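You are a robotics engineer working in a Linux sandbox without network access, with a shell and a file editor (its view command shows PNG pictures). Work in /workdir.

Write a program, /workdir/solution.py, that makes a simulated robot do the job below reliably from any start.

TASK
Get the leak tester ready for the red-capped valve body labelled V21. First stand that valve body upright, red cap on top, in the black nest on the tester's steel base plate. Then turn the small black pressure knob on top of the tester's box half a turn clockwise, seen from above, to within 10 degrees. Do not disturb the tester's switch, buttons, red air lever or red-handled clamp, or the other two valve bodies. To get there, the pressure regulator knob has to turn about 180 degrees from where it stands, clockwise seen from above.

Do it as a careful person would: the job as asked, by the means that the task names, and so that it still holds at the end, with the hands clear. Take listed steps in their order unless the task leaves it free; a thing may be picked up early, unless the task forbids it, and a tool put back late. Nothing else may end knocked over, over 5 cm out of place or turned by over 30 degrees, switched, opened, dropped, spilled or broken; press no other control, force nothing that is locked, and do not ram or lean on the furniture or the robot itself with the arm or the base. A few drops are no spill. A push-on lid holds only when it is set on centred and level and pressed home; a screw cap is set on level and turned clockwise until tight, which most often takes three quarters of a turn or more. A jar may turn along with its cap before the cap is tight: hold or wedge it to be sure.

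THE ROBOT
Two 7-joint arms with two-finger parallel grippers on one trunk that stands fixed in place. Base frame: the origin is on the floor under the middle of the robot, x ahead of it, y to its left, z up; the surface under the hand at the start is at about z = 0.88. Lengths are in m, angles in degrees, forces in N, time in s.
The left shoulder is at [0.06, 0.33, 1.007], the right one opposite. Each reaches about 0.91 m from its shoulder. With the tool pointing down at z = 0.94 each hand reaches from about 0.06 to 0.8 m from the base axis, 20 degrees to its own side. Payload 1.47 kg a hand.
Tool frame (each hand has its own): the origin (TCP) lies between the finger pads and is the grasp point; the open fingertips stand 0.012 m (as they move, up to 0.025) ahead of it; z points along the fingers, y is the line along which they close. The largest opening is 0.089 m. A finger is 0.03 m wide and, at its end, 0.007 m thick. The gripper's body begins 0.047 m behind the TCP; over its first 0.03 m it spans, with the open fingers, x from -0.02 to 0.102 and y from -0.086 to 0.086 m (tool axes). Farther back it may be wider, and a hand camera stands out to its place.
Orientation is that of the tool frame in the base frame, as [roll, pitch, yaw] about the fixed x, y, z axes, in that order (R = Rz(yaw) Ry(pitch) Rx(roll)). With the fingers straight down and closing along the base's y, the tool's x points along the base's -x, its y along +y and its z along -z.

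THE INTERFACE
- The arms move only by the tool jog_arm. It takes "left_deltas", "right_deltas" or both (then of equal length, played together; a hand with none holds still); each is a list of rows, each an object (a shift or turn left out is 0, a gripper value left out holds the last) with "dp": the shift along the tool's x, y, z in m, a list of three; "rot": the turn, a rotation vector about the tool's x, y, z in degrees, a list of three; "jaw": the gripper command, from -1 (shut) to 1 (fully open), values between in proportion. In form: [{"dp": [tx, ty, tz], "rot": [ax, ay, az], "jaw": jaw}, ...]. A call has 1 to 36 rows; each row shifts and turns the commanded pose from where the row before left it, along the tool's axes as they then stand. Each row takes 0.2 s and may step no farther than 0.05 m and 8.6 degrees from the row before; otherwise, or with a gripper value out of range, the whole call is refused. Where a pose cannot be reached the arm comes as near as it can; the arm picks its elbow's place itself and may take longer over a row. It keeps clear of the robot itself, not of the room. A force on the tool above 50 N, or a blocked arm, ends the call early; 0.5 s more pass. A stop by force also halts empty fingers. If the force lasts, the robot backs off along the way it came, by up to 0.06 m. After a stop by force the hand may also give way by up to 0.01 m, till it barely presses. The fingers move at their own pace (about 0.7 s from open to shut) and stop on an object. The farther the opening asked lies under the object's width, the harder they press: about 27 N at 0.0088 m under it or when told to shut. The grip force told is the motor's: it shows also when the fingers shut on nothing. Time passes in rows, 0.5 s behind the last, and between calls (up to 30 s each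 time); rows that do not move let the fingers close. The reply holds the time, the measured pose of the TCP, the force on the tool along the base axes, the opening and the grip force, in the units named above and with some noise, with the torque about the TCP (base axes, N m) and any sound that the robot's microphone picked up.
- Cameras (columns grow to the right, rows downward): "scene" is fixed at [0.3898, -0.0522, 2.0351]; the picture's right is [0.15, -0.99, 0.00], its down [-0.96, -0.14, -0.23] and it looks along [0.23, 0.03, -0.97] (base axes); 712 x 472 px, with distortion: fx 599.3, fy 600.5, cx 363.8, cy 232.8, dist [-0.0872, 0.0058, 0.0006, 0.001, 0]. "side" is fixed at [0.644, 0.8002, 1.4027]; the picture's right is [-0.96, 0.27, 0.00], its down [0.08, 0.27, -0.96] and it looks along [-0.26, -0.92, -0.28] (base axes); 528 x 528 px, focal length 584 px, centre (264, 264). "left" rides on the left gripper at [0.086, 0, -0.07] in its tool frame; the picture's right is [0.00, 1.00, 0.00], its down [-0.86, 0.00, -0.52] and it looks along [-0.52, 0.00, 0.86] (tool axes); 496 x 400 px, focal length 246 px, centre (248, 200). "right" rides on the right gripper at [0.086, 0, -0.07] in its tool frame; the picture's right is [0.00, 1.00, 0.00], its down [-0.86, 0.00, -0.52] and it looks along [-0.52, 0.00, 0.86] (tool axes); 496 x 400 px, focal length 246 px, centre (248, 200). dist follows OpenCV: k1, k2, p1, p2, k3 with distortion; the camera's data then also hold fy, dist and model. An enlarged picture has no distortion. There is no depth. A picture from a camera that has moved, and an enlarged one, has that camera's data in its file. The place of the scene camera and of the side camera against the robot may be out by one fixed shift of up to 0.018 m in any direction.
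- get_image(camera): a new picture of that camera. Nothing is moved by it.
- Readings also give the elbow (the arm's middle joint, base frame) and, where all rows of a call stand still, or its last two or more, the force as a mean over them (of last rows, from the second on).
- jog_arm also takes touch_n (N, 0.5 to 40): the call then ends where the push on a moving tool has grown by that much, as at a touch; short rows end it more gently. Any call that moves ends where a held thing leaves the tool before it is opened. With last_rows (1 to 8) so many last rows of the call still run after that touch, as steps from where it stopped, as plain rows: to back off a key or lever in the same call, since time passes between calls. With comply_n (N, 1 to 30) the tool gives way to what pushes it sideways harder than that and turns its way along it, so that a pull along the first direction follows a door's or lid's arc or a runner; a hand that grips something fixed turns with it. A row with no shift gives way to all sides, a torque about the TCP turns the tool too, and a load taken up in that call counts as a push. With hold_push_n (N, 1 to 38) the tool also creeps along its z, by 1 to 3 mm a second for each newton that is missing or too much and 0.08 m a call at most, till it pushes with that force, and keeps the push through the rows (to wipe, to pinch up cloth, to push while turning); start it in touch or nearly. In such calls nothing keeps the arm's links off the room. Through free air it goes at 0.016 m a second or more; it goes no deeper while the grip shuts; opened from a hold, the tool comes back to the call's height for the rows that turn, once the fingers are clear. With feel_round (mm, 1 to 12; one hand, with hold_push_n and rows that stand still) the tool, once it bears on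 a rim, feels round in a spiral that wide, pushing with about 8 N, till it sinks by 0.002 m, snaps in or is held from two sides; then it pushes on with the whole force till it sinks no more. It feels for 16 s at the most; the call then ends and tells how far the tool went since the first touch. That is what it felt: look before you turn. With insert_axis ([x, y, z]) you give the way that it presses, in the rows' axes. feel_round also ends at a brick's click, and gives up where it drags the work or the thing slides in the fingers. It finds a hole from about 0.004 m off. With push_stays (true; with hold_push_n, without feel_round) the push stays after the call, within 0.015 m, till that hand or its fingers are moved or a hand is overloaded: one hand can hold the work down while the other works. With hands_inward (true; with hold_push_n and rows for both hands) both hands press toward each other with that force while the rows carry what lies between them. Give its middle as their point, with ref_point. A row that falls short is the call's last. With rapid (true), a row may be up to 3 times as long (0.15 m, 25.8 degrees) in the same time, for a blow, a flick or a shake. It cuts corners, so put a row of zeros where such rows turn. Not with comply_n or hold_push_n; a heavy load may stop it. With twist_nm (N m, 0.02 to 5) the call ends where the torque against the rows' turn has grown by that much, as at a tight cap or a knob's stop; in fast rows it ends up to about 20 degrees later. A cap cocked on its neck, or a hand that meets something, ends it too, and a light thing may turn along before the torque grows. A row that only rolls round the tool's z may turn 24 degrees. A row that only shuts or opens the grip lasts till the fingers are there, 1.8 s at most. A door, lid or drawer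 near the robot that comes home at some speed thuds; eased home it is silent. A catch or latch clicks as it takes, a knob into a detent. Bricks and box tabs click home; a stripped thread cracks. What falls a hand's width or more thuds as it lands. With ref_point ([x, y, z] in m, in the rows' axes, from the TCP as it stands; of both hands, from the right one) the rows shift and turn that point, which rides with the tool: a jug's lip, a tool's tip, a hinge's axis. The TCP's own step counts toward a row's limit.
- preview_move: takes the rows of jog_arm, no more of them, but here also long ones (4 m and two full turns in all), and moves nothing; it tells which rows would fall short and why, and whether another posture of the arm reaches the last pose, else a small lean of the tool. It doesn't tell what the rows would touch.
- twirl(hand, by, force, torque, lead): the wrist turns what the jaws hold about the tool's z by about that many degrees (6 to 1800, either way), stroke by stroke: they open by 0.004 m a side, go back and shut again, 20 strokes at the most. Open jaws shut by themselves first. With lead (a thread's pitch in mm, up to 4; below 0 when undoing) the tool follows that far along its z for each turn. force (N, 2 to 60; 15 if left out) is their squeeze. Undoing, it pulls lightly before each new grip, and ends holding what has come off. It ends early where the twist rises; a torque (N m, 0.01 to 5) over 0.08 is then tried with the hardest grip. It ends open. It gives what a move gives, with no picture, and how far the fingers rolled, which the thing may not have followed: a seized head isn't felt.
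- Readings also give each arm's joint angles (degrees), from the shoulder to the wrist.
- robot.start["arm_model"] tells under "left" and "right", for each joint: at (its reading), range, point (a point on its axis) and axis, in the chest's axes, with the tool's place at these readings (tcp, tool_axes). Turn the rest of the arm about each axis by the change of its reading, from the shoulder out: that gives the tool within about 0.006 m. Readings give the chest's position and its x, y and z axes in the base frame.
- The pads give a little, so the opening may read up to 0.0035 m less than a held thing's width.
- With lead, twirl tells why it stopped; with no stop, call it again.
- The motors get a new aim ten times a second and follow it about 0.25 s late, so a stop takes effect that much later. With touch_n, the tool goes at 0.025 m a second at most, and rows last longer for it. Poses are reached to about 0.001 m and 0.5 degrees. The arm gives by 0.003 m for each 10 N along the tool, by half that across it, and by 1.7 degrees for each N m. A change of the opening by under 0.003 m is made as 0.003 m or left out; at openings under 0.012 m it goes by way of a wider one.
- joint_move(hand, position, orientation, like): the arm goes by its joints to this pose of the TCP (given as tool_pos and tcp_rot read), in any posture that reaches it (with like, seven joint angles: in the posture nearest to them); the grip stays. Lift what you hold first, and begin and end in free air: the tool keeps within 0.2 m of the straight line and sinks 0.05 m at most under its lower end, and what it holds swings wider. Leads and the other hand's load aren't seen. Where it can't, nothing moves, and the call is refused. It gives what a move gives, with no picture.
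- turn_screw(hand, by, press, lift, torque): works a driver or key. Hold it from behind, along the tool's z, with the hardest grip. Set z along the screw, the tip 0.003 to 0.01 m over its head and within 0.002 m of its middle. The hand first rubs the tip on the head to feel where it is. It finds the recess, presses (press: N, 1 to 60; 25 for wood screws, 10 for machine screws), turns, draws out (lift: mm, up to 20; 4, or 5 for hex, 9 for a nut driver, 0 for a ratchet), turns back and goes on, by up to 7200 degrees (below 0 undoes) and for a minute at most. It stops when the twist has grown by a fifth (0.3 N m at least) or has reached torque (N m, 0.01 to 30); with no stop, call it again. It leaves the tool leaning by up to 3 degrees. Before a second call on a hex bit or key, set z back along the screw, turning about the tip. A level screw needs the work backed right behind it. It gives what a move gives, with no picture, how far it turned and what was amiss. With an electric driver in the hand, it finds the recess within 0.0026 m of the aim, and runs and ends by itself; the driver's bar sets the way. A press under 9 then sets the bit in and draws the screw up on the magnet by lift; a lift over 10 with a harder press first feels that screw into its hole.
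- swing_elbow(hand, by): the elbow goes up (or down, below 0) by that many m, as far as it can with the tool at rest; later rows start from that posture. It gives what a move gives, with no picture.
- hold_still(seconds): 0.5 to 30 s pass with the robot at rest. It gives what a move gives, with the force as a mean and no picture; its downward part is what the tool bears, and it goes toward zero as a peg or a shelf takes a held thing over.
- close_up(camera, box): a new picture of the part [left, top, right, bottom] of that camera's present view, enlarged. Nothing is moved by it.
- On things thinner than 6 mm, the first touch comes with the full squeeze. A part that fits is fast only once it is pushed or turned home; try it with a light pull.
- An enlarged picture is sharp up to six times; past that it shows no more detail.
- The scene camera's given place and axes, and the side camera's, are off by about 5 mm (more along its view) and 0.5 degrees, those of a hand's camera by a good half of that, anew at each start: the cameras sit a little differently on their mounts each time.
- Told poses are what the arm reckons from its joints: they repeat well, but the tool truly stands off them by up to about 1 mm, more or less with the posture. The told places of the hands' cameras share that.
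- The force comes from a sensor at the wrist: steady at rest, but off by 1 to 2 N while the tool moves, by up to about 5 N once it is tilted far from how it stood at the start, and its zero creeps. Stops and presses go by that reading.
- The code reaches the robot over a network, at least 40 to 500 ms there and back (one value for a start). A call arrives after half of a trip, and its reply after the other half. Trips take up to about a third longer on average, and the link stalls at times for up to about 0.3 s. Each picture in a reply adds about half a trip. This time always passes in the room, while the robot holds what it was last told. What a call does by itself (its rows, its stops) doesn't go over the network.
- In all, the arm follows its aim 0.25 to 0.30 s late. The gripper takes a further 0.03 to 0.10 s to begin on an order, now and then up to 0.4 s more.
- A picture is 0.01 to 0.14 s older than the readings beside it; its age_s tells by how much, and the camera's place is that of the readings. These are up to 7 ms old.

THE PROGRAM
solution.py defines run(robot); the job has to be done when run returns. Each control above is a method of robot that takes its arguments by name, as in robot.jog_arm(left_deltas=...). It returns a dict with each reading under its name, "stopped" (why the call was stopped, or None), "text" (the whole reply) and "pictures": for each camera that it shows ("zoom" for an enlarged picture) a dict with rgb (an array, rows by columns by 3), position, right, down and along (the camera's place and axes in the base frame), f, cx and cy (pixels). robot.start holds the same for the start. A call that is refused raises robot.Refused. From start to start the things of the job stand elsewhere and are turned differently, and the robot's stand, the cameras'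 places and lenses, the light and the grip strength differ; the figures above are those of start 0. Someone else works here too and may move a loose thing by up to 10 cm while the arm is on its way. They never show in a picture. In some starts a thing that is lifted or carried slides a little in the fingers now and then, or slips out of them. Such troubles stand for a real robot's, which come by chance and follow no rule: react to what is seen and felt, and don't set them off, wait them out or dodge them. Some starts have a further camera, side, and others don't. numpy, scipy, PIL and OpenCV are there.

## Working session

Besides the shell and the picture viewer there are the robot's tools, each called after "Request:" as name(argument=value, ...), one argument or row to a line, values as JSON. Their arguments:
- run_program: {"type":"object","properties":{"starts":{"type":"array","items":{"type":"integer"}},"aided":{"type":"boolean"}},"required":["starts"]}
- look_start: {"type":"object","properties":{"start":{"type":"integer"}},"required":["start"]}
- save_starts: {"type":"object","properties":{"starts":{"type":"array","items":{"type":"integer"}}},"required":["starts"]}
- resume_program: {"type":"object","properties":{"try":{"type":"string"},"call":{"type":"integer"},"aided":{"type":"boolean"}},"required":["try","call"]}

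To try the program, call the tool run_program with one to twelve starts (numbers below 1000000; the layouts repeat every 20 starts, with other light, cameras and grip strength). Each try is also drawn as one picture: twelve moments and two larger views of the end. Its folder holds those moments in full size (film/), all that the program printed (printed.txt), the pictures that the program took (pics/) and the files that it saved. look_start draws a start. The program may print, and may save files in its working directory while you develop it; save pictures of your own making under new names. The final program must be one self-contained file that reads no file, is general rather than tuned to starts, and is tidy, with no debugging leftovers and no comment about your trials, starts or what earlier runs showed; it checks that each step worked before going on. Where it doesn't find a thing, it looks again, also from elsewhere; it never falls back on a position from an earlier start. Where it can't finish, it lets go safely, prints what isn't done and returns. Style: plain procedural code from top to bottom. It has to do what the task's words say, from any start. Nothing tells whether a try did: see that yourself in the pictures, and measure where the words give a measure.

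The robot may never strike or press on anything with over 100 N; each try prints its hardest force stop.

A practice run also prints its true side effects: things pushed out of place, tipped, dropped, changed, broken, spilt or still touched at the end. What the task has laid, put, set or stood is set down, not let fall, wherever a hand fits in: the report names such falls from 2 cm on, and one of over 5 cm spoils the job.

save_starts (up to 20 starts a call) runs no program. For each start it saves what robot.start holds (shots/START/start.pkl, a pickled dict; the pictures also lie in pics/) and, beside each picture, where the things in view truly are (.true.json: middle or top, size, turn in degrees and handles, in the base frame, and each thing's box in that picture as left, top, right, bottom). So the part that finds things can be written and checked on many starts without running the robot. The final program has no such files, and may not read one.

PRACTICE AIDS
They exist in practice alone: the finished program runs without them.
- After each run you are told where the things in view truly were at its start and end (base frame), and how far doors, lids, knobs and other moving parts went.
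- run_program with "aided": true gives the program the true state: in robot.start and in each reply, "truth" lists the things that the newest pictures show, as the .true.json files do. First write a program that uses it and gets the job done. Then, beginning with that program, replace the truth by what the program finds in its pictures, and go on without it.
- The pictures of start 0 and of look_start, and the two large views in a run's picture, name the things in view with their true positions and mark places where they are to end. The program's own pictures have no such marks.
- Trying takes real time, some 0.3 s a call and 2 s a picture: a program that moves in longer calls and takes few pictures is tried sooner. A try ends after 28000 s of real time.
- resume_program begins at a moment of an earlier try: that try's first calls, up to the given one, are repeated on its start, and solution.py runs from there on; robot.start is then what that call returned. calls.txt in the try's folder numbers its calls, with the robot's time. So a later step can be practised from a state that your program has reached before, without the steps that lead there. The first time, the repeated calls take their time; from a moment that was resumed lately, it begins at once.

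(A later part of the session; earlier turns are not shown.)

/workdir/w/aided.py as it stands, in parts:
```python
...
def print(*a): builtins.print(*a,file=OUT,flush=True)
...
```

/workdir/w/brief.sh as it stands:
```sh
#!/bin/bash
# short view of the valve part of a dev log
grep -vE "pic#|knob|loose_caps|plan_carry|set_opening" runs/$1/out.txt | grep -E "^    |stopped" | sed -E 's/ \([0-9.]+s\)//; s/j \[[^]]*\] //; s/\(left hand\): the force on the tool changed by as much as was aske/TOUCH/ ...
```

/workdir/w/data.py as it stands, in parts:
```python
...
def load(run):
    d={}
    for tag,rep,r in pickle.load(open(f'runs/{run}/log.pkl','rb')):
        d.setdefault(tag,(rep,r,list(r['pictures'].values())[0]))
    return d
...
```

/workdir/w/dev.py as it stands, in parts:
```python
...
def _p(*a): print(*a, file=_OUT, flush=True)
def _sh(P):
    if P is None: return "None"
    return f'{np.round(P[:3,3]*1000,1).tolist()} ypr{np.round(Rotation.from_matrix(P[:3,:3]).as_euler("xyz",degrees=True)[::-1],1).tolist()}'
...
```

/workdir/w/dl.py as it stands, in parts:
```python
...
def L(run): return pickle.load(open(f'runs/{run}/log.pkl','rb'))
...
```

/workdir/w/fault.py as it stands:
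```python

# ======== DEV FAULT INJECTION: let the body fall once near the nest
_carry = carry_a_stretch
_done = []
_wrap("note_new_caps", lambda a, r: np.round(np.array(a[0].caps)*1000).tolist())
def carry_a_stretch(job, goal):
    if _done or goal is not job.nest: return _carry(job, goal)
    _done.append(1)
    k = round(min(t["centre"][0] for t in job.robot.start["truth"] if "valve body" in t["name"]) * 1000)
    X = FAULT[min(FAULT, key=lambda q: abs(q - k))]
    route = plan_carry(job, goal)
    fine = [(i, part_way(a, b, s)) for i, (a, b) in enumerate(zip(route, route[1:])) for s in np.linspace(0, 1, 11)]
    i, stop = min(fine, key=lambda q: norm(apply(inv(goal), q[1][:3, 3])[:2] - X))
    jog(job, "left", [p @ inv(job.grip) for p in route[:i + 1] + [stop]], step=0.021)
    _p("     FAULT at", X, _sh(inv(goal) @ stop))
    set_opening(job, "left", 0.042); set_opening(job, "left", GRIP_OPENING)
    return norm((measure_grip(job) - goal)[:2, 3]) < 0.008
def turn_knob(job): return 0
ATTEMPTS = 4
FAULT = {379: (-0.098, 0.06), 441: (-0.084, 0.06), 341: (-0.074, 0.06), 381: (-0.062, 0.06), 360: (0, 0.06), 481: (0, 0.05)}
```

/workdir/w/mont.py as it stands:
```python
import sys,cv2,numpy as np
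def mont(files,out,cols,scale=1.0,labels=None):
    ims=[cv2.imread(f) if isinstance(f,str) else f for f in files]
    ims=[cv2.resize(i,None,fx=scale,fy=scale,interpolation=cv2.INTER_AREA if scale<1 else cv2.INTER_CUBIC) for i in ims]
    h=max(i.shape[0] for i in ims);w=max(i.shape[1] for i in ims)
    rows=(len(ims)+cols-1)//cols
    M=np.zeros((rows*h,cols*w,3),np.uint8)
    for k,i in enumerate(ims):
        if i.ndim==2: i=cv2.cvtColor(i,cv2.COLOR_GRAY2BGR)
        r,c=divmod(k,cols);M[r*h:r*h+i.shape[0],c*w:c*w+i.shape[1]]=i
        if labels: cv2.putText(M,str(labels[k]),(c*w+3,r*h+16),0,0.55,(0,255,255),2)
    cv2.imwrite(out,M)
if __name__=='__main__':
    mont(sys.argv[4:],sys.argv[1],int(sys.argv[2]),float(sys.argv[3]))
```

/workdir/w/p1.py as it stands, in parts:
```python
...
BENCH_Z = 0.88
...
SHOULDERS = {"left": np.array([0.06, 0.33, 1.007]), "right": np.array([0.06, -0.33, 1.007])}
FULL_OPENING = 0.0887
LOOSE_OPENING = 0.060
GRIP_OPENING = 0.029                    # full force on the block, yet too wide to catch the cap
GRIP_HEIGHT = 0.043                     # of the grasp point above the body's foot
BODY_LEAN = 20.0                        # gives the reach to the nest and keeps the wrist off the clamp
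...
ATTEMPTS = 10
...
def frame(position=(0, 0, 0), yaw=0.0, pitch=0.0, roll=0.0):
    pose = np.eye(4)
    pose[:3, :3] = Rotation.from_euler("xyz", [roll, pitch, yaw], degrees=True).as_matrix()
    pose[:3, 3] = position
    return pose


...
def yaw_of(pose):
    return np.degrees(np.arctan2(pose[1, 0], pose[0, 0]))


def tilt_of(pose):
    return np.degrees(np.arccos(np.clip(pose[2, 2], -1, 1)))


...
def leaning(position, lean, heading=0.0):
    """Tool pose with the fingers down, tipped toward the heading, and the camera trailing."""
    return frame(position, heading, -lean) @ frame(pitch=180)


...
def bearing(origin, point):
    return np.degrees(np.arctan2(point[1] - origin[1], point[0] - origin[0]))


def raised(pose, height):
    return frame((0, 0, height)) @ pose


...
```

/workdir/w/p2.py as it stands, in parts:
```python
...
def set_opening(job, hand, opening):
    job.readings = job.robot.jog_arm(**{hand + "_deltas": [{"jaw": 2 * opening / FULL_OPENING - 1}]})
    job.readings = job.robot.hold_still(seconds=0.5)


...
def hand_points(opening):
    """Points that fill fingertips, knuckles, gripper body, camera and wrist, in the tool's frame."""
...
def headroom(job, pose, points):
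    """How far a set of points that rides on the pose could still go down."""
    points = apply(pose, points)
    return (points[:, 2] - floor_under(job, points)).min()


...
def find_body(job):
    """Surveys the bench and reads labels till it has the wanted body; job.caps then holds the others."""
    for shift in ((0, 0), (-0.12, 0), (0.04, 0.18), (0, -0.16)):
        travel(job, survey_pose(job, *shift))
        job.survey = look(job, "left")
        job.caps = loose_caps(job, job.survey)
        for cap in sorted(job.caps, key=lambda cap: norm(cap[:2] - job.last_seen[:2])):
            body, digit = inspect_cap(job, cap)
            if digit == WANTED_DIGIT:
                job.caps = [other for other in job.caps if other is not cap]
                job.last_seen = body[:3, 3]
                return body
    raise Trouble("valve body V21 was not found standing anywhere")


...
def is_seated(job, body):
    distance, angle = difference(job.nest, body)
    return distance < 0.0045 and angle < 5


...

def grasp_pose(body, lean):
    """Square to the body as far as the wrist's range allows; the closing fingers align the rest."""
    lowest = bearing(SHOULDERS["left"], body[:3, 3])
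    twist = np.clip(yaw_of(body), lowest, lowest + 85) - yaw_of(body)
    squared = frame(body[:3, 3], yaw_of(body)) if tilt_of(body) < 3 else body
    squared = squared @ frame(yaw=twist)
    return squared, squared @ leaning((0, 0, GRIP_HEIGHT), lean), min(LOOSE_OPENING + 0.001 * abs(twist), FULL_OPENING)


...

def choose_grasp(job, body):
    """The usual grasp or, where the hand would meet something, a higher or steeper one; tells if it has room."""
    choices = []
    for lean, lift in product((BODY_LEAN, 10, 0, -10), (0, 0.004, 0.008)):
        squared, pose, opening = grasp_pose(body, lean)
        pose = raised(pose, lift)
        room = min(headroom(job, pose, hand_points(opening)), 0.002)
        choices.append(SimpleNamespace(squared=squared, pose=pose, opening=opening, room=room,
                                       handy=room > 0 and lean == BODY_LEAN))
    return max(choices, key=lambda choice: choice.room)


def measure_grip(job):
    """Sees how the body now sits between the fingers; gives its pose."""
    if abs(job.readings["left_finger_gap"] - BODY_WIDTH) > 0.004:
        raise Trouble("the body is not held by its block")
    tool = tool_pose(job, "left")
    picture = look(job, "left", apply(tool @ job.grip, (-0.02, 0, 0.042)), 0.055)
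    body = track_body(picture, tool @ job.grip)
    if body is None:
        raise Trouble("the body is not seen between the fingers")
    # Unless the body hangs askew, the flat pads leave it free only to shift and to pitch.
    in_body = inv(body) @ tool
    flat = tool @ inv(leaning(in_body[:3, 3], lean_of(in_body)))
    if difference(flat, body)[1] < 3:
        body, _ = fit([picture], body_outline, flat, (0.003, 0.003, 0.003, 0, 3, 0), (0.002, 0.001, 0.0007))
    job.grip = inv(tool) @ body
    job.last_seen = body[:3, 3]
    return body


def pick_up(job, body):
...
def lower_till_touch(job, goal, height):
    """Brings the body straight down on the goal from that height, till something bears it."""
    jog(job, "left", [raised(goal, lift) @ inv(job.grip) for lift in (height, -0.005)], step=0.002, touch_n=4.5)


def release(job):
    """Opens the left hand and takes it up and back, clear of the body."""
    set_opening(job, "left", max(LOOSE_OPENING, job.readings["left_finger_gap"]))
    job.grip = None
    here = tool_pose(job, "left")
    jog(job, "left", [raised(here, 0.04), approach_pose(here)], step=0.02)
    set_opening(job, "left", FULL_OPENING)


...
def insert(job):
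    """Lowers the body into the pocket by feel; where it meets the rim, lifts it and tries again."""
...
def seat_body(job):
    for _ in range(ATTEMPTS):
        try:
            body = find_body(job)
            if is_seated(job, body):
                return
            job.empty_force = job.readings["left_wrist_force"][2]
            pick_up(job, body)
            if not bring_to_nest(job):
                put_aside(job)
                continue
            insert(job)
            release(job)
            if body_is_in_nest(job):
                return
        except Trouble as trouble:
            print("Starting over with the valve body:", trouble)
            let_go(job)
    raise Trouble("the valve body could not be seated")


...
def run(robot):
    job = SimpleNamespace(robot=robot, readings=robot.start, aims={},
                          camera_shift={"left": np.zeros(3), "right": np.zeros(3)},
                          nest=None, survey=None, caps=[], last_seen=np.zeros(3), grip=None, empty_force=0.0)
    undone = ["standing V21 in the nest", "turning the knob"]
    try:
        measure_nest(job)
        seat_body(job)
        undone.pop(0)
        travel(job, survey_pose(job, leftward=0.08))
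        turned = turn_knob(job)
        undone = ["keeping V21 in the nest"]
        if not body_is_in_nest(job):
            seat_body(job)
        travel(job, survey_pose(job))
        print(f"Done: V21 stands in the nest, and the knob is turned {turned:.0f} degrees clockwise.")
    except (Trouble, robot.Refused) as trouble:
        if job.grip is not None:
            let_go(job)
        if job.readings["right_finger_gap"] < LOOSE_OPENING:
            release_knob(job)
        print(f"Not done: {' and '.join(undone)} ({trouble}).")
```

```bash
cd /workdir; for s in 11 15 18; do echo == $s; bash w/brief.sh 015_start$s | grep -vE "finger_outline|calibrate|nest |nest_|note_new" | sed -n '/FAULT/,$p' | cut -c1-170 | head -16; done
```

```text
== 11
FAULT at (-0.062, 0.06) [-61.7, 60.0, 3.5] ypr[0.0, 0.0, 0.0]
track_body None 
body_under_cap [476.9, 140.5, 878.6] ypr[-6.8, 0.1, 0.2] 2 TRUE err [ 1.   0.3 -1.9] yaw -7.0 tilt 0
body_under_cap [542.3, 58.6, 889.5] ypr[-10.5, -19.7, 0.5] 1 TRUE err [ 0.4  0.5 -1. ] yaw -11.0 tilt 20
choose_grasp [528.0, 60.9, 934.0] ypr[169.5, 19.7, 179.5] room 0.0020
track_body [542.5, 58.5, 889.7] ypr[-10.7, -19.8, 0.4] TRUE err [ 0.7  0.5 -0.9] yaw -11.0 tilt 20
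choose_grasp [528.2, 61.0, 934.1] ypr[169.3, 19.8, 179.6] room 0.0020
[542.6, 58.8, 889.1] ypr[-10.6, -19.4, 0.5] TRUE err [ 1.   0.7 -1.4] yaw -11.0 tilt 20 G [ 1.6  0.2 47.9] lean 0.2 rel [-78.   63.7 -13.4]
bare_spot [440.6, 35.1, 880.0] ypr[-0.0, 0.0, 0.0]
[453.4, 39.7, 895.8] ypr[-3.1, -0.2, 0.1] TRUE err [ 1.2  0.6 -1.7] yaw -3.0 tilt 0 G [ 1.7  0.3 48.1] lean 0.1 rel [-167.2   44.5   -6.7]
[441.1, 35.5, 896.0] ypr[0.1, -0.1, 0.2] TRUE err [ 1.1  0.3 -1.5] yaw 0.0 tilt 0 G [ 1.7  0.  48.2] lean 0.2 rel [-179.4   40.2   -6.5]
89.9 put_aside>lower_till_touch>jog l [0.4428, 0.035, 0.9269] [179.9, 0.2, 179.9] F [0.2, -0.1, -1.9] gap 0.038 stopped in row 13 TOUCHd; the  
body_under_cap [441.5, 35.3, 878.4] ypr[0.1, 0.1, 0.3] 1 TRUE err [ 1.6  0.2 -2.1] yaw 0.0 tilt 0
choose_grasp [441.5, 35.3, 921.4] ypr[-179.9, 20.0, -180.0] room 0.0020
track_body [441.2, 35.3, 878.8] ypr[0.0, 0.1, 0.3] TRUE err [ 1.3  0.1 -1.7] yaw 0.0 tilt 0
choose_grasp [441.2, 35.3, 921.8] ypr[-180.0, 20.0, -180.0] room 0.0020
== 15
FAULT at (0, 0.06) [0.0, 60.0, 17.8] ypr[0.0, 0.0, 0.0]
body_under_cap [456.5, 139.2, 879.9] ypr[-6.9, -0.2, 0.0] 2 TRUE err [ 1.4 -0.8 -0.6] yaw -7.0 tilt 0
body_under_cap [483.8, 53.6, 879.6] ypr[-0.6, -0.1, 0.1] 1 TRUE err [ 1.7 -0.4 -0.9] yaw -1.0 tilt 0
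choose_grasp [483.8, 53.6, 930.6] ypr[179.4, 10.0, 180.0] room 0.0020
track_body [483.4, 53.6, 879.6] ypr[-0.5, -0.2, 0.1] TRUE err [ 1.3 -0.5 -0.9] yaw -1.0 tilt 0
choose_grasp [483.4, 53.6, 930.6] ypr[179.5, 10.0, -180.0] room 0.0020
[483.4, 53.7, 879.8] ypr[-0.4, -0.1, -0.1] TRUE err [ 1.3 -0.3 -0.7] yaw -1.0 tilt 0 G [-0.2 -0.  50.8] lean 10.0 rel [-137.4   59.6  -23.9]
choose_grasp [483.4, 53.8, 922.8] ypr[179.7, 0.0, 180.0] room 0.0020
bare_spot [420.8, -5.8, 880.0] ypr[-0.0, 0.0, 0.0]
78.0 carry_a_stretch>carry_a_stretch>jog l [0.4833, 0.0538, 0.9485] [179.9, 10.0, 179.7] F [0.9, -0.7, 0.2] gap 0.0379 stopped in row 1 TOUCHd; the c 
[484.6, 53.7, 879.5] ypr[-0.5, -0.1, 0.0] TRUE err [ 1.5 -0.3 -1. ] yaw -1.0 tilt 0 G [-1.4  0.2 69. ] lean 10.1 rel [-136.3   59.6  -24.3]
86.2 carry_a_stretch>carry_a_stretch>jog l [0.431, 0.0009, 0.9647] [179.9, 10.1, 179.7] F [0.5, -0.5, 0.5] gap 0.0379 stopped in row 5 TOUCHd; the c 
body_under_cap [430.3, -1.7, 879.5] ypr[1.7, -0.1, 0.0] 1 TRUE err [ 1.2 -0.7 -1. ] yaw 1.0 tilt 0
choose_grasp [430.3, -1.7, 922.5] ypr[-178.3, 20.0, -180.0] room 0.0020
track_body [430.1, -1.3, 879.9] ypr[1.7, -0.2, 0.1] TRUE err [ 1.  -0.3 -0.6] yaw 1.0 tilt 0
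choose_grasp [430.1, -1.3, 922.9] ypr[-178.3, 20.0, -180.0] room 0.0020
== 18
FAULT at (0, 0.05) [-0.0, 50.0, 17.5] ypr[-0.0, 0.0, 0.0]
[670.7, 91.9, 911.9] ypr[-0.1, -0.1, -4.2] TRUE err [0.6 0.5 0.3] yaw -1.0 tilt 5 G [ 0.8 -1.5 55.6] lean 20.1 rel [-0.3 46.3  7.9]
bare_spot [511.0, 105.8, 880.0] ypr[-0.1, 0.0, 0.0]
[591.3, 107.3, 904.3] ypr[-0.6, -0.4, 1.9] TRUE err [ 1.1  0.1 -0.2] yaw -1.0 tilt 2 G [ 0.8  0.1 56.6] lean 19.7 rel [-79.5  63.    0.3]
[510.7, 105.3, 896.4] ypr[-0.5, 0.2, -1.6] TRUE err [ 0.8  0.3 -0.1] yaw -1.0 tilt 2 G [ 0.8  0.1 56.4] lean 19.5 rel [-160.1   60.8   -7.6]
58.6 put_aside>lower_till_touch>jog l [0.5123, 0.1069, 0.9369] [179.8, 19.4, 179.9] F [0.0, -0.3, -2.5] gap 0.0385 stopped in row 12 TOUCHd; the  
body_under_cap [511.6, 106.7, 879.6] ypr[0.0, -0.1, 0.3] 1 TRUE err [ 1.5  0.5 -0.9] yaw 0.0 tilt 0
choose_grasp [511.6, 106.7, 922.6] ypr[-180.0, 20.0, -180.0] room 0.0020
track_body [511.3, 106.5, 879.8] ypr[0.0, -0.2, 0.3] TRUE err [ 1.2  0.3 -0.7] yaw 0.0 tilt 0
choose_grasp [511.3, 106.5, 922.8] ypr[-180.0, 20.0, -180.0] room 0.0020
[510.9, 107.0, 879.5] ypr[0.3, 0.2, 0.2] TRUE err [ 1.   0.9 -1. ] yaw 0.0 tilt 0 G [ 0.2  0.2 44.4] lean 20.2 rel [-160.1   60.9  -24.5]
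[600.2, 106.3, 905.9] ypr[0.6, -0.1, 0.5] TRUE err [ 1.1 -0.1 -0.6] yaw 0.0 tilt 0 G [ 0.   0.5 44.2] lean 20.3 rel [-70.8  60.    1.9]
[670.9, 106.7, 921.9] ypr[0.4, -0.1, 0.5] TRUE err [ 1.8  0.3 -0.6] yaw 0.0 tilt 0 G [-0.1  0.1 44.2] lean 20.2 rel [-0.2 60.6 17.9]
[671.1, 45.5, 921.3] ypr[0.0, 0.0, 0.3] TRUE err [ 1.1  0.3 -1.2] yaw 0.0 tilt 0 G [-0.2  0.2 44.5] lean 20.3 rel [ 0.2 -0.3 17.3]
[671.1, 45.6, 917.1] ypr[-0.0, -0.0, 0.2] TRUE err [ 1.1  0.4 -0.4] yaw 0.0 tilt 0 G [ 0.1  0.5 44.4] lean 20.3 rel [ 0.2 -0.1 13.2]
112.5 insert>lower_till_touch>jog l [0.6709, 0.0459, 0.9481] [180.0, 20.3, -180.0] F [-0.5, -0.1, -2.1] gap 0.038 stopped in row 11 TOUCHd; the  
```

```bash
cd /workdir; sed -n '/FAULT/,$p' runs/015_start15/out.txt | head -12 | sed -E 's/j \[[^]]*\] //' | cut -c1-200; python3 - <<'EOF'
import sys; sys.path.insert(0,'w')
from dl import *
log=L('015_start15')
k=[i for i,l in enumerate(log) if 'find_body' in l[0]]
print([(i,l[0][-30:]) for i,l in enumerate(log)][8:16])
EOF
ls runs/015_start15/film
```

```text
     FAULT at (0, 0.06) [0.0, 60.0, 17.8] ypr[0.0, 0.0, 0.0]
  38.4 bring_to_nest>carry_a_stretch>set_opening l [0.5724, 0.0547, 0.9495] [-180.0, 20.1, -180.0] F [0.0, -0.1, -0.1] gap 0.042  
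  41.0 bring_to_nest>carry_a_stretch>set_opening l [0.5724, 0.0547, 0.9495] [-180.0, 20.1, -180.0] F [-0.1, -0.1, 0.0] gap 0.0288  
  44.1 let_go>release>set_opening l [0.5724, 0.0547, 0.9495] [-180.0, 20.1, -179.9] F [-0.2, -0.1, 0.0] gap 0.06  
  47.7 let_go>release>jog l [0.5528, 0.0551, 1.0142] [-180.0, 20.1, -180.0] F [0.0, -0.1, -0.1] gap 0.06  
  49.1 let_go>release>set_opening l [0.5528, 0.055, 1.0144] [-180.0, 20.1, -180.0] F [-0.1, -0.1, -0.2] gap 0.0888  
  53.1 find_body>travel>jog l [0.3598, 0.1236, 1.1799] [180.0, 0.0, 179.8] F [-0.1, -0.2, -0.1] gap 0.0888  
  pic#12 seat_body>find_body>look
     loose_caps [[551.0, 148.0, 948.0], [483.0, 53.0, 948.0], [456.0, 139.0, 948.0]] (0.1s)
  55.8 inspect_cap>travel>jog l [0.4155, 0.139, 1.0482] [-179.9, 20.1, -179.8] F [-0.1, -0.1, -0.2] gap 0.0888  
  pic#13 find_body>inspect_cap>look
     loose_caps [[552.0, 149.0, 948.0], [483.0, 54.0, 948.0], [456.0, 139.0, 948.0]] (0.1s)
[(8, 'seat_body>pick_up>look'), (9, 'pick_up>note_new_caps>look'), (10, 'seat_body>pick_up>look'), (11, 'pick_up>measure_grip>look'), (12, 'seat_body>find_body>look'), (13, 'find_body>inspect_cap>look'), (14, 'find_body>inspect_cap>look'), (15, 'find_body>inspect_cap>look')]
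00_0s.png
01_13s.png
02_36s.png
03_48s.png
04_59s.png
05_77s.png
06_88s.png
07_104s.png
08_119s.png
09_133s.png
10_160s.png
11_173s.png
```

```bash
cd /workdir; python3 - <<'EOF'
s = open('w/p2.py').read()
old = '''    for _ in range(ATTEMPTS):
        try:
            body = find_body(job)
            if is_seated(job, body):
                return
            job.empty_force = job.readings["left_wrist_force"][2]
            pick_up(job, body)
'''
new = '''    for _ in range(ATTEMPTS):
        body = find_body(job)
        if is_seated(job, body):
            return
        job.empty_force = job.readings["left_wrist_force"][2]
        try:
            pick_up(job, body)
'''
assert old in s; s = s.replace(old, new)
old = "    for shift in ((0, 0), (-0.12, 0), (0.04, 0.18), (0, -0.16)):\n"
new = "    for shift in ((0, 0), (-0.12, 0), (0.04, 0.18), (0, -0.16), (0.08, 0), (-0.10, 0.12)):\n"
assert old in s; s = s.replace(old, new)
open('w/p2.py','w').write(s)
EOF
cat >> w/fault.py <<'EOF'
FAULT = {463: (0, 0.06)}
MOVE = {379: (-0.07, -0.06, -35), 441: (0.07, 0.07, 30), 397: (0.08, -0.06, 10)}
DIGIT = {521: "2", 326: "3"}
_seat = seat_body
def seat_body(job):
    global WANTED_DIGIT
    k = round(min(t["centre"][0] for t in job.robot.start["truth"] if "valve body" in t["name"]) * 1000)
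    pick = lambda table: next((v for q, v in table.items() if abs(q - k) < 3), None)
    if pick(FAULT) is None: _done.append(1)
    WANTED_DIGIT = pick(DIGIT) or "1"
    m = pick(MOVE)
    if m:
        body = find_body(job); pick_up(job, body)
        spot = frame(body[:3, 3] + (m[0], m[1], 0), m[2]); spot[2, 3] = BENCH_Z
        for _ in range(8):
            if carry_a_stretch(job, spot): break
        lower_till_touch(job, spot, 0.016); release(job); job.last_seen = np.zeros(3)
        _p("     FAULT moved", _sh(spot))
    _seat(job)
EOF
cat w/p1.py w/p2.py w/dev.py w/fault.py > solution.py; python3 -c "import solution" ; rm -f out.txt
python3 - <<'EOF'
import json,glob
for s in (0,1,4,7,8,13,14,17):
    T=json.load(open(f'/workdir/shots/{s}/pics/000_scene.true.json')) if glob.glob(f'/workdir/shots/{s}/pics/000_scene.true.json') else None
    if T is not None:
        T=T if isinstance(T,list) else T.get('things',T)
        print(s,[ (t.get('centre') or t.get('middle'))[:2] for t in T if 'valve body' in t['name']])
EOF
```

```text
0 [[0.397, 0.145], [0.492, 0.14], [0.587, 0.15]]
1 [[0.379, 0.145], [0.474, 0.14], [0.569, 0.15]]
4 [[0.554, 0.044], [0.649, 0.039], [0.744, 0.049]]
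7 [[0.462, 0.145], [0.557, 0.14], [0.652, 0.15]]
8 [[0.441, 0.145], [0.536, 0.14], [0.631, 0.15]]
13 [[0.325, 0.095], [0.42, 0.09], [0.515, 0.1]]
14 [[0.604, 0.114], [0.699, 0.109], [0.794, 0.119]]
17 [[0.521, 0.195], [0.616, 0.19], [0.711, 0.2]]
```

Request:
run_program(
  starts=[7,1,8,0,17,13,4,14],
  aided=true,
)

```text
start 7: the program ran to its end; ended at 103 s after 67 calls; force stops 0; side effects: none; picture: runs/016_start7/film.png
truly, at the start (base frame, m): dispensing valve body middle [0.462, 0.145, 0.916], turned -86.0 degrees; leak tester nest top [0.669, -0.005, 0.904], turned -90.0 degrees; pressure regulator knob middle [0.748, -0.152, 1.094], turned to 0.0 degrees (shut 0.0, open 270.0); dispensing valve body middle [0.557, 0.14, 0.916], turned -97.0 degrees; dispensing valve body middle [0.652, 0.15, 0.916], turned -87.0 degrees; dust cap middle [0.463, 0.145, 0.948], turned -86.0 degrees
truly, at the end (base frame, m): dispensing valve body middle [0.669, -0.005, 0.94], turned -90.0 degrees; leak tester nest top [0.669, -0.005, 0.904], turned -90.0 degrees; pressure regulator knob middle [0.748, -0.152, 1.094], turned to 0.0 degrees (shut 0.0, open 270.0); dispensing valve body middle [0.557, 0.14, 0.916], turned -97.0 degrees; dispensing valve body middle [0.652, 0.15, 0.916], turned -87.0 degrees; dust cap middle [0.558, 0.14, 0.948], turned -97.0 degrees; dust cap middle [0.653, 0.15, 0.948], turned -87.0 degrees; hex key middle [0.545, -0.02, 0.881], turned -85.0 degrees; dust cap middle [0.67, -0.005, 0.973], turned -90.0 degrees; clamp pad middle [0.726, -0.005, 1.075], slid to -0.0 (shut 0.0, open 0.003); clamp bar middle [0.744, -0.005, 1.038], turned to 82.0 degrees (shut -3.0, open 90.0)
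truly, parts that move: pressure regulator knob turns from 0 (shut) to 270 (open) degrees: 0 at the start, 0 to 0 on the way, 0 at the end; clamp pad slides from 0 (shut) to 3 (open) mm: -0 at the start, -0 to -0 on the way, -0 at the end; clamp bar turns from -3 (shut) to 90 (open) degrees: 82 at the start, 82 to 82 on the way, 82 at the end; tester power switch turns from -25 (shut) to 25 (open) degrees: -25 at the start, -25 to -25 on the way, -25 at the end; toggle clamp turns from 0 (shut) to 95 (open) degrees: 95 at the start, 95 to 95 on the way, 95 at the end; test button slides from 0 (shut) to 3 (open) mm: -0 at the start, -0 to -0 on the way, -0 at the end; vent button slides from 0 (shut) to 3 (open) mm: -0 at the start, -0 to -0 on the way, -0 at the end
Done: V21 stands in the nest, and the knob is turned 0 degrees clockwise.

start 1: the program ran to its end; ended at 120 s after 81 calls; force stops 0; side effects: none; picture: runs/016_start1/film.png
truly, at the start (base frame, m): dispensing valve body middle [0.379, 0.145, 0.916], turned -86.0 degrees; leak tester nest top [0.619, -0.005, 0.904], turned -90.0 degrees; pressure regulator knob middle [0.698, -0.152, 1.094], turned to 0.0 degrees (shut 0.0, open 270.0); dispensing valve body middle [0.474, 0.14, 0.916], turned -97.0 degrees; dispensing valve body middle [0.569, 0.15, 0.916], turned -87.0 degrees; dust cap middle [0.38, 0.145, 0.948], turned -86.0 degrees; dust cap middle [0.475, 0.14, 0.948], turned -97.0 degrees
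truly, at the end (base frame, m): dispensing valve body middle [0.62, -0.005, 0.94], turned -90.0 degrees; leak tester nest top [0.619, -0.005, 0.904], turned -90.0 degrees; pressure regulator knob middle [0.698, -0.152, 1.094], turned to 0.0 degrees (shut 0.0, open 270.0); dispensing valve body middle [0.474, 0.14, 0.916], turned -97.0 degrees; dispensing valve body middle [0.569, 0.15, 0.916], turned -87.0 degrees; dust cap middle [0.475, 0.14, 0.948], turned -97.0 degrees; dust cap middle [0.57, 0.15, 0.948], turned -87.0 degrees; dust cap middle [0.62, -0.005, 0.973], turned -90.0 degrees; clamp pad middle [0.676, -0.005, 1.075], slid to -0.0 (shut 0.0, open 0.003); hex key middle [0.495, -0.02, 0.881], turned -85.0 degrees; clamp bar middle [0.694, -0.005, 1.038], turned to 82.0 degrees (shut -3.0, open 90.0); toggle clamp middle [0.734, -0.005, 1.085], turned to 95.0 degrees (shut 0.0, open 95.0)
truly, parts that move: pressure regulator knob turns from 0 (shut) to 270 (open) degrees: 0 at the start, 0 to 0 on the way, 0 at the end; clamp pad slides from 0 (shut) to 3 (open) mm: -0 at the start, -0 to -0 on the way, -0 at the end; clamp bar turns from -3 (shut) to 90 (open) degrees: 82 at the start, 82 to 82 on the way, 82 at the end; toggle clamp turns from 0 (shut) to 95 (open) degrees: 95 at the start, 95 to 95 on the way, 95 at the end; tester power switch turns from -25 (shut) to 25 (open) degrees: -25 at the start, -25 to -25 on the way, -25 at the end; test button slides from 0 (shut) to 3 (open) mm: -0 at the start, -0 to -0 on the way, -0 at the end; vent button slides from 0 (shut) to 3 (open) mm: -0 at the start, -0 to -0 on the way, -0 at the end
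Done: V21 stands in the nest, and the knob is turned 0 degrees clockwise.

start 8: the program ran to its end; ended at 154 s after 106 calls; force stops 0; side effects: none; picture: runs/016_start8/film.png
truly, at the start (base frame, m): dispensing valve body middle [0.441, 0.145, 0.916], turned -86.0 degrees; leak tester nest top [0.619, -0.005, 0.904], turned -90.0 degrees; pressure regulator knob middle [0.698, -0.152, 1.094], turned to 0.0 degrees (shut 0.0, open 270.0); dispensing valve body middle [0.536, 0.14, 0.916], turned -97.0 degrees; dispensing valve body middle [0.631, 0.15, 0.916], turned -87.0 degrees; dust cap middle [0.442, 0.145, 0.948], turned -86.0 degrees; dust cap middle [0.537, 0.14, 0.948], turned -97.0 degrees
truly, at the end (base frame, m): dispensing valve body middle [0.62, -0.005, 0.94], turned -90.0 degrees; leak tester nest top [0.619, -0.005, 0.904], turned -90.0 degrees; pressure regulator knob middle [0.698, -0.152, 1.094], turned to 0.0 degrees (shut 0.0, open 270.0); dispensing valve body middle [0.536, 0.14, 0.916], turned -97.0 degrees; dispensing valve body middle [0.631, 0.15, 0.916], turned -87.0 degrees; dust cap middle [0.537, 0.14, 0.948], turned -97.0 degrees; dust cap middle [0.621, -0.005, 0.973], turned -90.0 degrees; dust cap middle [0.632, 0.15, 0.948], turned -87.0 degrees; clamp pad middle [0.676, -0.005, 1.075], slid to -0.0 (shut 0.0, open 0.003); hex key middle [0.495, -0.02, 0.881], turned -85.0 degrees; clamp bar middle [0.694, -0.005, 1.038], turned to 82.0 degrees (shut -3.0, open 90.0); toggle clamp middle [0.734, -0.005, 1.085], turned to 95.0 degrees (shut 0.0, open 95.0)
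truly, parts that move: pressure regulator knob turns from 0 (shut) to 270 (open) degrees: 0 at the start, 0 to 0 on the way, 0 at the end; clamp pad slides from 0 (shut) to 3 (open) mm: -0 at the start, -0 to -0 on the way, -0 at the end; clamp bar turns from -3 (shut) to 90 (open) degrees: 82 at the start, 82 to 82 on the way, 82 at the end; toggle clamp turns from 0 (shut) to 95 (open) degrees: 95 at the start, 95 to 95 on the way, 95 at the end; tester power switch turns from -25 (shut) to 25 (open) degrees: -25 at the start, -25 to -25 on the way, -25 at the end; test button slides from 0 (shut) to 3 (open) mm: -0 at the start, -0 to -0 on the way, -0 at the end; vent button slides from 0 (shut) to 3 (open) mm: -0 at the start, -0 to -0 on the way, -0 at the end
Done: V21 stands in the nest, and the knob is turned 0 degrees clockwise.

start 0: the program ran to its end; ended at 137 s after 110 calls; force stops 0; side effects: none; picture: runs/016_start0/film.png
truly, at the start (base frame, m): dispensing valve body middle [0.397, 0.145, 0.916], turned -86.0 degrees; leak tester nest top [0.619, -0.005, 0.904], turned -90.0 degrees; pressure regulator knob middle [0.698, -0.152, 1.094], turned to 0.0 degrees (shut 0.0, open 270.0); dispensing valve body middle [0.492, 0.14, 0.916], turned -97.0 degrees; dispensing valve body middle [0.587, 0.15, 0.916], turned -87.0 degrees; dust cap middle [0.398, 0.145, 0.948], turned -86.0 degrees; dust cap middle [0.493, 0.14, 0.948], turned -97.0 degrees
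truly, at the end (base frame, m): dispensing valve body middle [0.476, 0.084, 0.916], turned -80.0 degrees; leak tester nest top [0.619, -0.005, 0.904], turned -90.0 degrees; pressure regulator knob middle [0.698, -0.152, 1.094], turned to 0.0 degrees (shut 0.0, open 270.0); dispensing valve body middle [0.492, 0.142, 0.916], turned -99.0 degrees; dispensing valve body middle [0.587, 0.15, 0.916], turned -87.0 degrees; dust cap middle [0.477, 0.084, 0.948], turned -80.0 degrees; dust cap middle [0.493, 0.142, 0.948], turned -99.0 degrees; dust cap middle [0.588, 0.15, 0.948], turned -87.0 degrees; hex key middle [0.495, -0.02, 0.881], turned -85.0 degrees; clamp pad middle [0.676, -0.005, 1.075], slid to -0.0 (shut 0.0, open 0.003); clamp bar middle [0.694, -0.005, 1.038], turned to 82.0 degrees (shut -3.0, open 90.0); tester power switch middle [0.638, -0.138, 0.928], turned to -25.0 degrees (shut -25.0, open 25.0); toggle clamp middle [0.734, -0.005, 1.085], turned to 95.0 degrees (shut 0.0, open 95.0); cross screwdriver middle [0.505, -0.22, 0.895], turned 86.0 degrees; valve stem middle [0.687, 0.306, 0.883], turned 175.0 degrees; valve seat middle [0.638, 0.371, 0.898], turned -107.0 degrees
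truly, parts that move: pressure regulator knob turns from 0 (shut) to 270 (open) degrees: 0 at the start, 0 to 0 on the way, 0 at the end; clamp pad slides from 0 (shut) to 3 (open) mm: -0 at the start, -0 to -0 on the way, -0 at the end; clamp bar turns from -3 (shut) to 90 (open) degrees: 82 at the start, 82 to 82 on the way, 82 at the end; toggle clamp turns from 0 (shut) to 95 (open) degrees: 95 at the start, 95 to 95 on the way, 95 at the end; tester power switch turns from -25 (shut) to 25 (open) degrees: -25 at the start, -25 to -25 on the way, -25 at the end; test button slides from 0 (shut) to 3 (open) mm: -0 at the start, -0 to -0 on the way, -0 at the end; vent button slides from 0 (shut) to 3 (open) mm: -0 at the start, -0 to -0 on the way, -0 at the end
Starting over with the valve body: stopped in row 17 (left hand): the force on the tool changed by as much as was asked; the commanded pose now lies on the row's line, as far along as the tool got
Starting over with the valve body: stopped in row 18 (left hand): the force on the tool changed by as much as was asked; the commanded pose now lies on the row's line, as far along as the tool got
Starting over with the valve body: stopped in row 18 (left hand): the force on the tool changed by as much as was asked; the commanded pose now lies on the row's line, as far along as the tool got
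Starting over with the valve body: stopped in row 18 (left hand): the force on the tool changed by as much as was asked; the commanded pose now lies on the row's line, as far along as the tool got
Not done: standing V21 in the nest and turning the knob (the valve body could not be seated).

start 17: the program ran to its end; ended at 111 s after 84 calls; force stops 0; side effects: module was pushed out of place; module was to be left alone; picture: runs/016_start17/film.png
truly, at the start (base frame, m): dispensing valve body middle [0.521, 0.195, 0.916], turned -86.0 degrees; leak tester nest top [0.669, 0.045, 0.904], turned -90.0 degrees; pressure regulator knob middle [0.748, -0.102, 1.094], turned to 0.0 degrees (shut 0.0, open 270.0); dispensing valve body middle [0.616, 0.19, 0.916], turned -97.0 degrees; dispensing valve body middle [0.711, 0.2, 0.916], turned -87.0 degrees; dust cap middle [0.522, 0.195, 0.948], turned -86.0 degrees
truly, at the end (base frame, m): dispensing valve body middle [0.521, 0.195, 0.916], turned -86.0 degrees; leak tester nest top [0.669, 0.045, 0.904], turned -90.0 degrees; pressure regulator knob middle [0.748, -0.102, 1.094], turned to 0.0 degrees (shut 0.0, open 270.0); dispensing valve body middle [0.669, 0.044, 0.94], turned -91.0 degrees; dispensing valve body middle [0.711, 0.2, 0.916], turned -87.0 degrees; dust cap middle [0.522, 0.195, 0.948], turned -86.0 degrees; hex key middle [0.545, 0.03, 0.881], turned -85.0 degrees; dust cap middle [0.67, 0.044, 0.973], turned -91.0 degrees; clamp pad middle [0.726, 0.045, 1.075], slid to -0.0 (shut 0.0, open 0.003); dust cap middle [0.712, 0.2, 0.948], turned -87.0 degrees; clamp bar middle [0.744, 0.045, 1.038], turned to 82.0 degrees (shut -3.0, open 90.0)
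truly, parts that move: pressure regulator knob turns from 0 (shut) to 270 (open) degrees: 0 at the start, 0 to 0 on the way, 0 at the end; clamp pad slides from 0 (shut) to 3 (open) mm: -0 at the start, -0 to -0 on the way, -0 at the end; clamp bar turns from -3 (shut) to 90 (open) degrees: 82 at the start, 82 to 82 on the way, 82 at the end; toggle clamp turns from 0 (shut) to 95 (open) degrees: 95 at the start, 95 to 95 on the way, 95 at the end; tester power switch turns from -25 (shut) to 25 (open) degrees: -25 at the start, -25 to -25 on the way, -25 at the end; test button slides from 0 (shut) to 3 (open) mm: -0 at the start, -0 to -0 on the way, -0 at the end; vent button slides from 0 (shut) to 3 (open) mm: -0 at the start, -0 to -0 on the way, -0 at the end
Done: V21 stands in the nest, and the knob is turned 0 degrees clockwise.

start 13: the program ran to its end; ended at 187 s after 138 calls; force stops 0; side effects: module was pushed out of place; module was to be left alone; picture: runs/016_start13/film.png
truly, at the start (base frame, m): dispensing valve body middle [0.325, 0.095, 0.916], turned -86.0 degrees; leak tester nest top [0.619, -0.055, 0.904], turned -90.0 degrees; pressure regulator knob middle [0.698, -0.202, 1.094], turned to 0.0 degrees (shut 0.0, open 270.0); dispensing valve body middle [0.42, 0.09, 0.916], turned -97.0 degrees; dispensing valve body middle [0.515, 0.1, 0.916], turned -87.0 degrees; dust cap middle [0.326, 0.095, 0.948], turned -86.0 degrees; dust cap middle [0.421, 0.09, 0.948], turned -97.0 degrees; dust cap middle [0.516, 0.1, 0.948], turned -87.0 degrees
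truly, at the end (base frame, m): dispensing valve body middle [0.325, 0.095, 0.916], turned -86.0 degrees; leak tester nest top [0.619, -0.055, 0.904], turned -90.0 degrees; pressure regulator knob middle [0.698, -0.202, 1.094], turned to 0.0 degrees (shut 0.0, open 270.0); dispensing valve body middle [0.42, 0.09, 0.916], turned -97.0 degrees; dispensing valve body middle [0.62, -0.055, 0.94], turned -90.0 degrees; dust cap middle [0.326, 0.095, 0.948], turned -86.0 degrees; dust cap middle [0.421, 0.09, 0.948], turned -97.0 degrees; dust cap middle [0.621, -0.055, 0.973], turned -90.0 degrees; clamp pad middle [0.676, -0.055, 1.075], slid to -0.0 (shut 0.0, open 0.003); hex key middle [0.495, -0.07, 0.881], turned -85.0 degrees; clamp bar middle [0.694, -0.055, 1.038], turned to 82.0 degrees (shut -3.0, open 90.0); toggle clamp middle [0.734, -0.055, 1.085], turned to 95.0 degrees (shut 0.0, open 95.0)
truly, parts that move: pressure regulator knob turns from 0 (shut) to 270 (open) degrees: 0 at the start, 0 to 0 on the way, 0 at the end; clamp pad slides from 0 (shut) to 3 (open) mm: -0 at the start, -0 to -0 on the way, -0 at the end; clamp bar turns from -3 (shut) to 90 (open) degrees: 82 at the start, 82 to 82 on the way, 82 at the end; toggle clamp turns from 0 (shut) to 95 (open) degrees: 95 at the start, 95 to 95 on the way, 95 at the end; tester power switch turns from -25 (shut) to 25 (open) degrees: -25 at the start, -25 to -25 on the way, -25 at the end; test button slides from 0 (shut) to 3 (open) mm: -0 at the start, -0 to -0 on the way, -0 at the end; vent button slides from 0 (shut) to 3 (open) mm: -0 at the start, -0 to -0 on the way, -0 at the end
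Starting over with the valve body: the body is not seen between the fingers
Done: V21 stands in the nest, and the knob is turned 0 degrees clockwise.

start 4: the program ran to its end; ended at 65 s after 47 calls; force stops 0; side effects: none; picture: runs/016_start4/film.png
truly, at the start (base frame, m): dispensing valve body middle [0.554, 0.044, 0.916], turned -86.0 degrees; leak tester nest top [0.669, -0.055, 0.904], turned -90.0 degrees; pressure regulator knob middle [0.748, -0.202, 1.094], turned to 0.0 degrees (shut 0.0, open 270.0); dispensing valve body middle [0.649, 0.039, 0.916], turned -97.0 degrees; dispensing valve body middle [0.744, 0.049, 0.916], turned -87.0 degrees
truly, at the end (base frame, m): dispensing valve body middle [0.669, -0.055, 0.94], turned -90.0 degrees; leak tester nest top [0.669, -0.055, 0.904], turned -90.0 degrees; pressure regulator knob middle [0.748, -0.202, 1.094], turned to 0.0 degrees (shut 0.0, open 270.0); dispensing valve body middle [0.649, 0.039, 0.916], turned -97.0 degrees; dispensing valve body middle [0.744, 0.049, 0.916], turned -87.0 degrees; dust cap middle [0.65, 0.039, 0.948], turned -97.0 degrees; hex key middle [0.545, -0.07, 0.881], turned -85.0 degrees; dust cap middle [0.67, -0.055, 0.973], turned -90.0 degrees; clamp pad middle [0.726, -0.055, 1.075], slid to -0.0 (shut 0.0, open 0.003); clamp bar middle [0.744, -0.055, 1.038], turned to 82.0 degrees (shut -3.0, open 90.0); dust cap middle [0.745, 0.049, 0.948], turned -87.0 degrees
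truly, parts that move: pressure regulator knob turns from 0 (shut) to 270 (open) degrees: 0 at the start, 0 to 0 on the way, 0 at the end; clamp pad slides from 0 (shut) to 3 (open) mm: -0 at the start, -0 to -0 on the way, -0 at the end; clamp bar turns from -3 (shut) to 90 (open) degrees: 82 at the start, 82 to 82 on the way, 82 at the end; toggle clamp turns from 0 (shut) to 95 (open) degrees: 95 at the start, 95 to 95 on the way, 95 at the end; tester power switch turns from -25 (shut) to 25 (open) degrees: -25 at the start, -25 to -25 on the way, -25 at the end; test button slides from 0 (shut) to 3 (open) mm: -0 at the start, -0 to -0 on the way, -0 at the end; vent button slides from 0 (shut) to 3 (open) mm: -0 at the start, -0 to -0 on the way, -0 at the end
Done: V21 stands in the nest, and the knob is turned 0 degrees clockwise.

start 14: the program ran to its end; ended at 68 s after 47 calls; force stops 0; side effects: none; picture: runs/016_start14/film.png
truly, at the start (base frame, m): dispensing valve body middle [0.604, 0.114, 0.916], turned -86.0 degrees; leak tester nest top [0.719, -0.005, 0.904], turned -90.0 degrees; pressure regulator knob middle [0.798, -0.152, 1.094], turned to 0.0 degrees (shut 0.0, open 270.0); dispensing valve body middle [0.699, 0.109, 0.916], turned -97.0 degrees; dispensing valve body middle [0.794, 0.119, 0.916], turned -87.0 degrees
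truly, at the end (base frame, m): dispensing valve body middle [0.72, -0.005, 0.94], turned -90.0 degrees; leak tester nest top [0.719, -0.005, 0.904], turned -90.0 degrees; pressure regulator knob middle [0.798, -0.152, 1.094], turned to 0.0 degrees (shut 0.0, open 270.0); dispensing valve body middle [0.699, 0.109, 0.916], turned -97.0 degrees; dispensing valve body middle [0.794, 0.119, 0.916], turned -87.0 degrees; hex key middle [0.595, -0.02, 0.881], turned -85.0 degrees; dust cap middle [0.7, 0.109, 0.948], turned -97.0 degrees; dust cap middle [0.721, -0.005, 0.973], turned -90.0 degrees; clamp pad middle [0.776, -0.005, 1.075], slid to -0.0 (shut 0.0, open 0.003)
truly, parts that move: pressure regulator knob turns from 0 (shut) to 270 (open) degrees: 0 at the start, 0 to 0 on the way, 0 at the end; clamp pad slides from 0 (shut) to 3 (open) mm: -0 at the start, -0 to -0 on the way, -0 at the end; clamp bar turns from -3 (shut) to 90 (open) degrees: 82 at the start, 82 to 82 on the way, 82 at the end; tester power switch turns from -25 (shut) to 25 (open) degrees: -25 at the start, -25 to -25 on the way, -25 at the end; toggle clamp turns from 0 (shut) to 95 (open) degrees: 95 at the start, 95 to 95 on the way, 95 at the end; test button slides from 0 (shut) to 3 (open) mm: -0 at the start, -0 to -0 on the way, -0 at the end; vent button slides from 0 (shut) to 3 (open) mm: -0 at the start, -0 to -0 on the way, -0 at the end
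Done: V21 stands in the nest, and the knob is turned 0 degrees clockwise.
```

```bash
cd /workdir; python3 - <<'EOF'
s = open('w/p2.py').read()
def swap(start, end, new):
    global s
    s = s[:s.index(start)] + new + s[s.index(end):]
swap("def grasp_pose(", "def measure_grip(", '''def choose_grasp(job, body):
    """The usual grasp or, where the hand would meet something, a higher, steeper or narrower one.

    The hand stands square to the body as far as the wrist's range allows; the closing fingers align the rest.
    """
    lowest = bearing(SHOULDERS["left"], body[:3, 3])
    twist = np.clip(yaw_of(body), lowest, lowest + 85) - yaw_of(body)
    squared = (frame(body[:3, 3], yaw_of(body)) if tilt_of(body) < 3 else body) @ frame(yaw=twist)
    extra = min(0.001 * abs(twist), FULL_OPENING - LOOSE_OPENING)
    choices = []
    for lean, lift in product((BODY_LEAN, 10, 0, -10), (0, 0.004, 0.008)):
        pose = raised(squared @ leaning((0, 0, GRIP_HEIGHT), lean), lift)
        room = min(headroom(job, pose, hand_points(LOOSE_OPENING + extra)), 0.002)
        choices.append(SimpleNamespace(squared=squared, pose=pose, room=room, handy=room > 0 and lean == BODY_LEAN,
                                       opening=(LOOSE_OPENING if room > 0 else TIGHT_OPENING) + extra))
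    return max(choices, key=lambda choice: choice.room)


def approach_pose(grasp):
    return frame((-0.02, 0, 0.065)) @ grasp


''')
old = '''    set_opening(job, "left", max(LOOSE_OPENING, job.readings["left_finger_gap"]))
    job.grip = None
'''
new = '''    if job.grip is not None:
        set_opening(job, "left", max(LOOSE_OPENING, job.readings["left_finger_gap"]))
    job.grip = None
'''
assert old in s; s = s.replace(old, new)
open('w/p2.py','w').write(s)
s = open('w/p1.py').read()
s = s.replace("LOOSE_OPENING = 0.060\n", "LOOSE_OPENING = 0.060\nTIGHT_OPENING = 0.046\n")
open('w/p1.py','w').write(s)
EOF
cat w/p1.py w/p2.py w/dev.py w/fault.py > solution.py; awk 'length>120{print FILENAME": "FNR": "length}' w/p1.py w/p2.py; python3 -c "import solution" ; rm -f out.txt
bash w/brief.sh 016_start13 | grep -vE "finger_outline|calibrate|nest |nest_|note_new|choose_grasp" | grep -B5 -A3 None | cut -c1-170 | tail -14; bash w/brief.sh 016_start7 | sed -n '/FAULT/,$p' | head -4 | cut -c1-170
```

```text
42.1 put_aside>lower_till_touch>jog l [0.5012, 0.1852, 0.9226] [179.8, 0.3, 179.8] F [-0.2, 0.1, -2.6] gap 0.0381 stopped in row 12 TOUCHd; the  
body_under_cap [501.1, 185.8, 879.5] ypr[1.1, 0.3, 0.5] 3 TRUE err [ 1.3  0.5 -1. ] yaw 1.0 tilt 0
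track_body [501.1, 185.8, 879.6] ypr[1.2, 0.2, 0.6] TRUE err [ 1.2  0.4 -0.9] yaw 1.0 tilt 0
[501.2, 185.6, 880.4] ypr[1.2, -0.0, 0.5] TRUE err [ 1.2  0.3 -0.1] yaw 1.0 tilt 0 G [ 0.1  0.  42.8] lean 19.7 rel [-119.5  239.6  -23.9]
72.9 carry_a_stretch>carry_a_stretch>jog l [0.5024, 0.1011, 0.9538] [-179.9, 19.8, -179.3] F [0.7, -0.8, -0.1] gap 0.0392 stopped in row 6 TOUCHd; the c 
track_body None 
body_under_cap [501.0, 101.4, 879.5] ypr[1.0, 0.4, 0.1] 3 TRUE err [ 1.3  1.3 -1. ] yaw 1.0 tilt 0
track_body [501.5, 102.7, 879.2] ypr[2.0, 0.2, 1.4] TRUE err [ 1.7  1.9 -1.3] yaw 1.0 tilt 0
[500.9, 103.3, 880.0] ypr[2.7, 0.2, 0.5] TRUE err [ 1.   1.  -0.5] yaw 2.0 tilt 0 G [ 0.3  0.1 50.9] lean 10.3 rel [-119.9  157.1  -24.2]
FAULT at (0, 0.06) [0.0, 60.0, 18.4] ypr[-0.0, 0.0, 0.0]
[688.3, 52.2, 892.2] ypr[-3.5, -0.4, -3.1] TRUE err [ 1.2  0.1 -0.4] yaw -4.0 tilt 3 G [-15.9  -1.7  74.4] lean 21.0 rel [ 17.2  57.2 -11. ]
choose_grasp [688.1, 54.5, 943.1] ypr[177.6, 20.4, -176.7] room 0.0020
body_under_cap [688.7, 52.3, 890.9] ypr[-3.8, -0.1, 0.3] 1 TRUE err [ 2.7  0.1 -1.6] yaw -4.0 tilt 0
```

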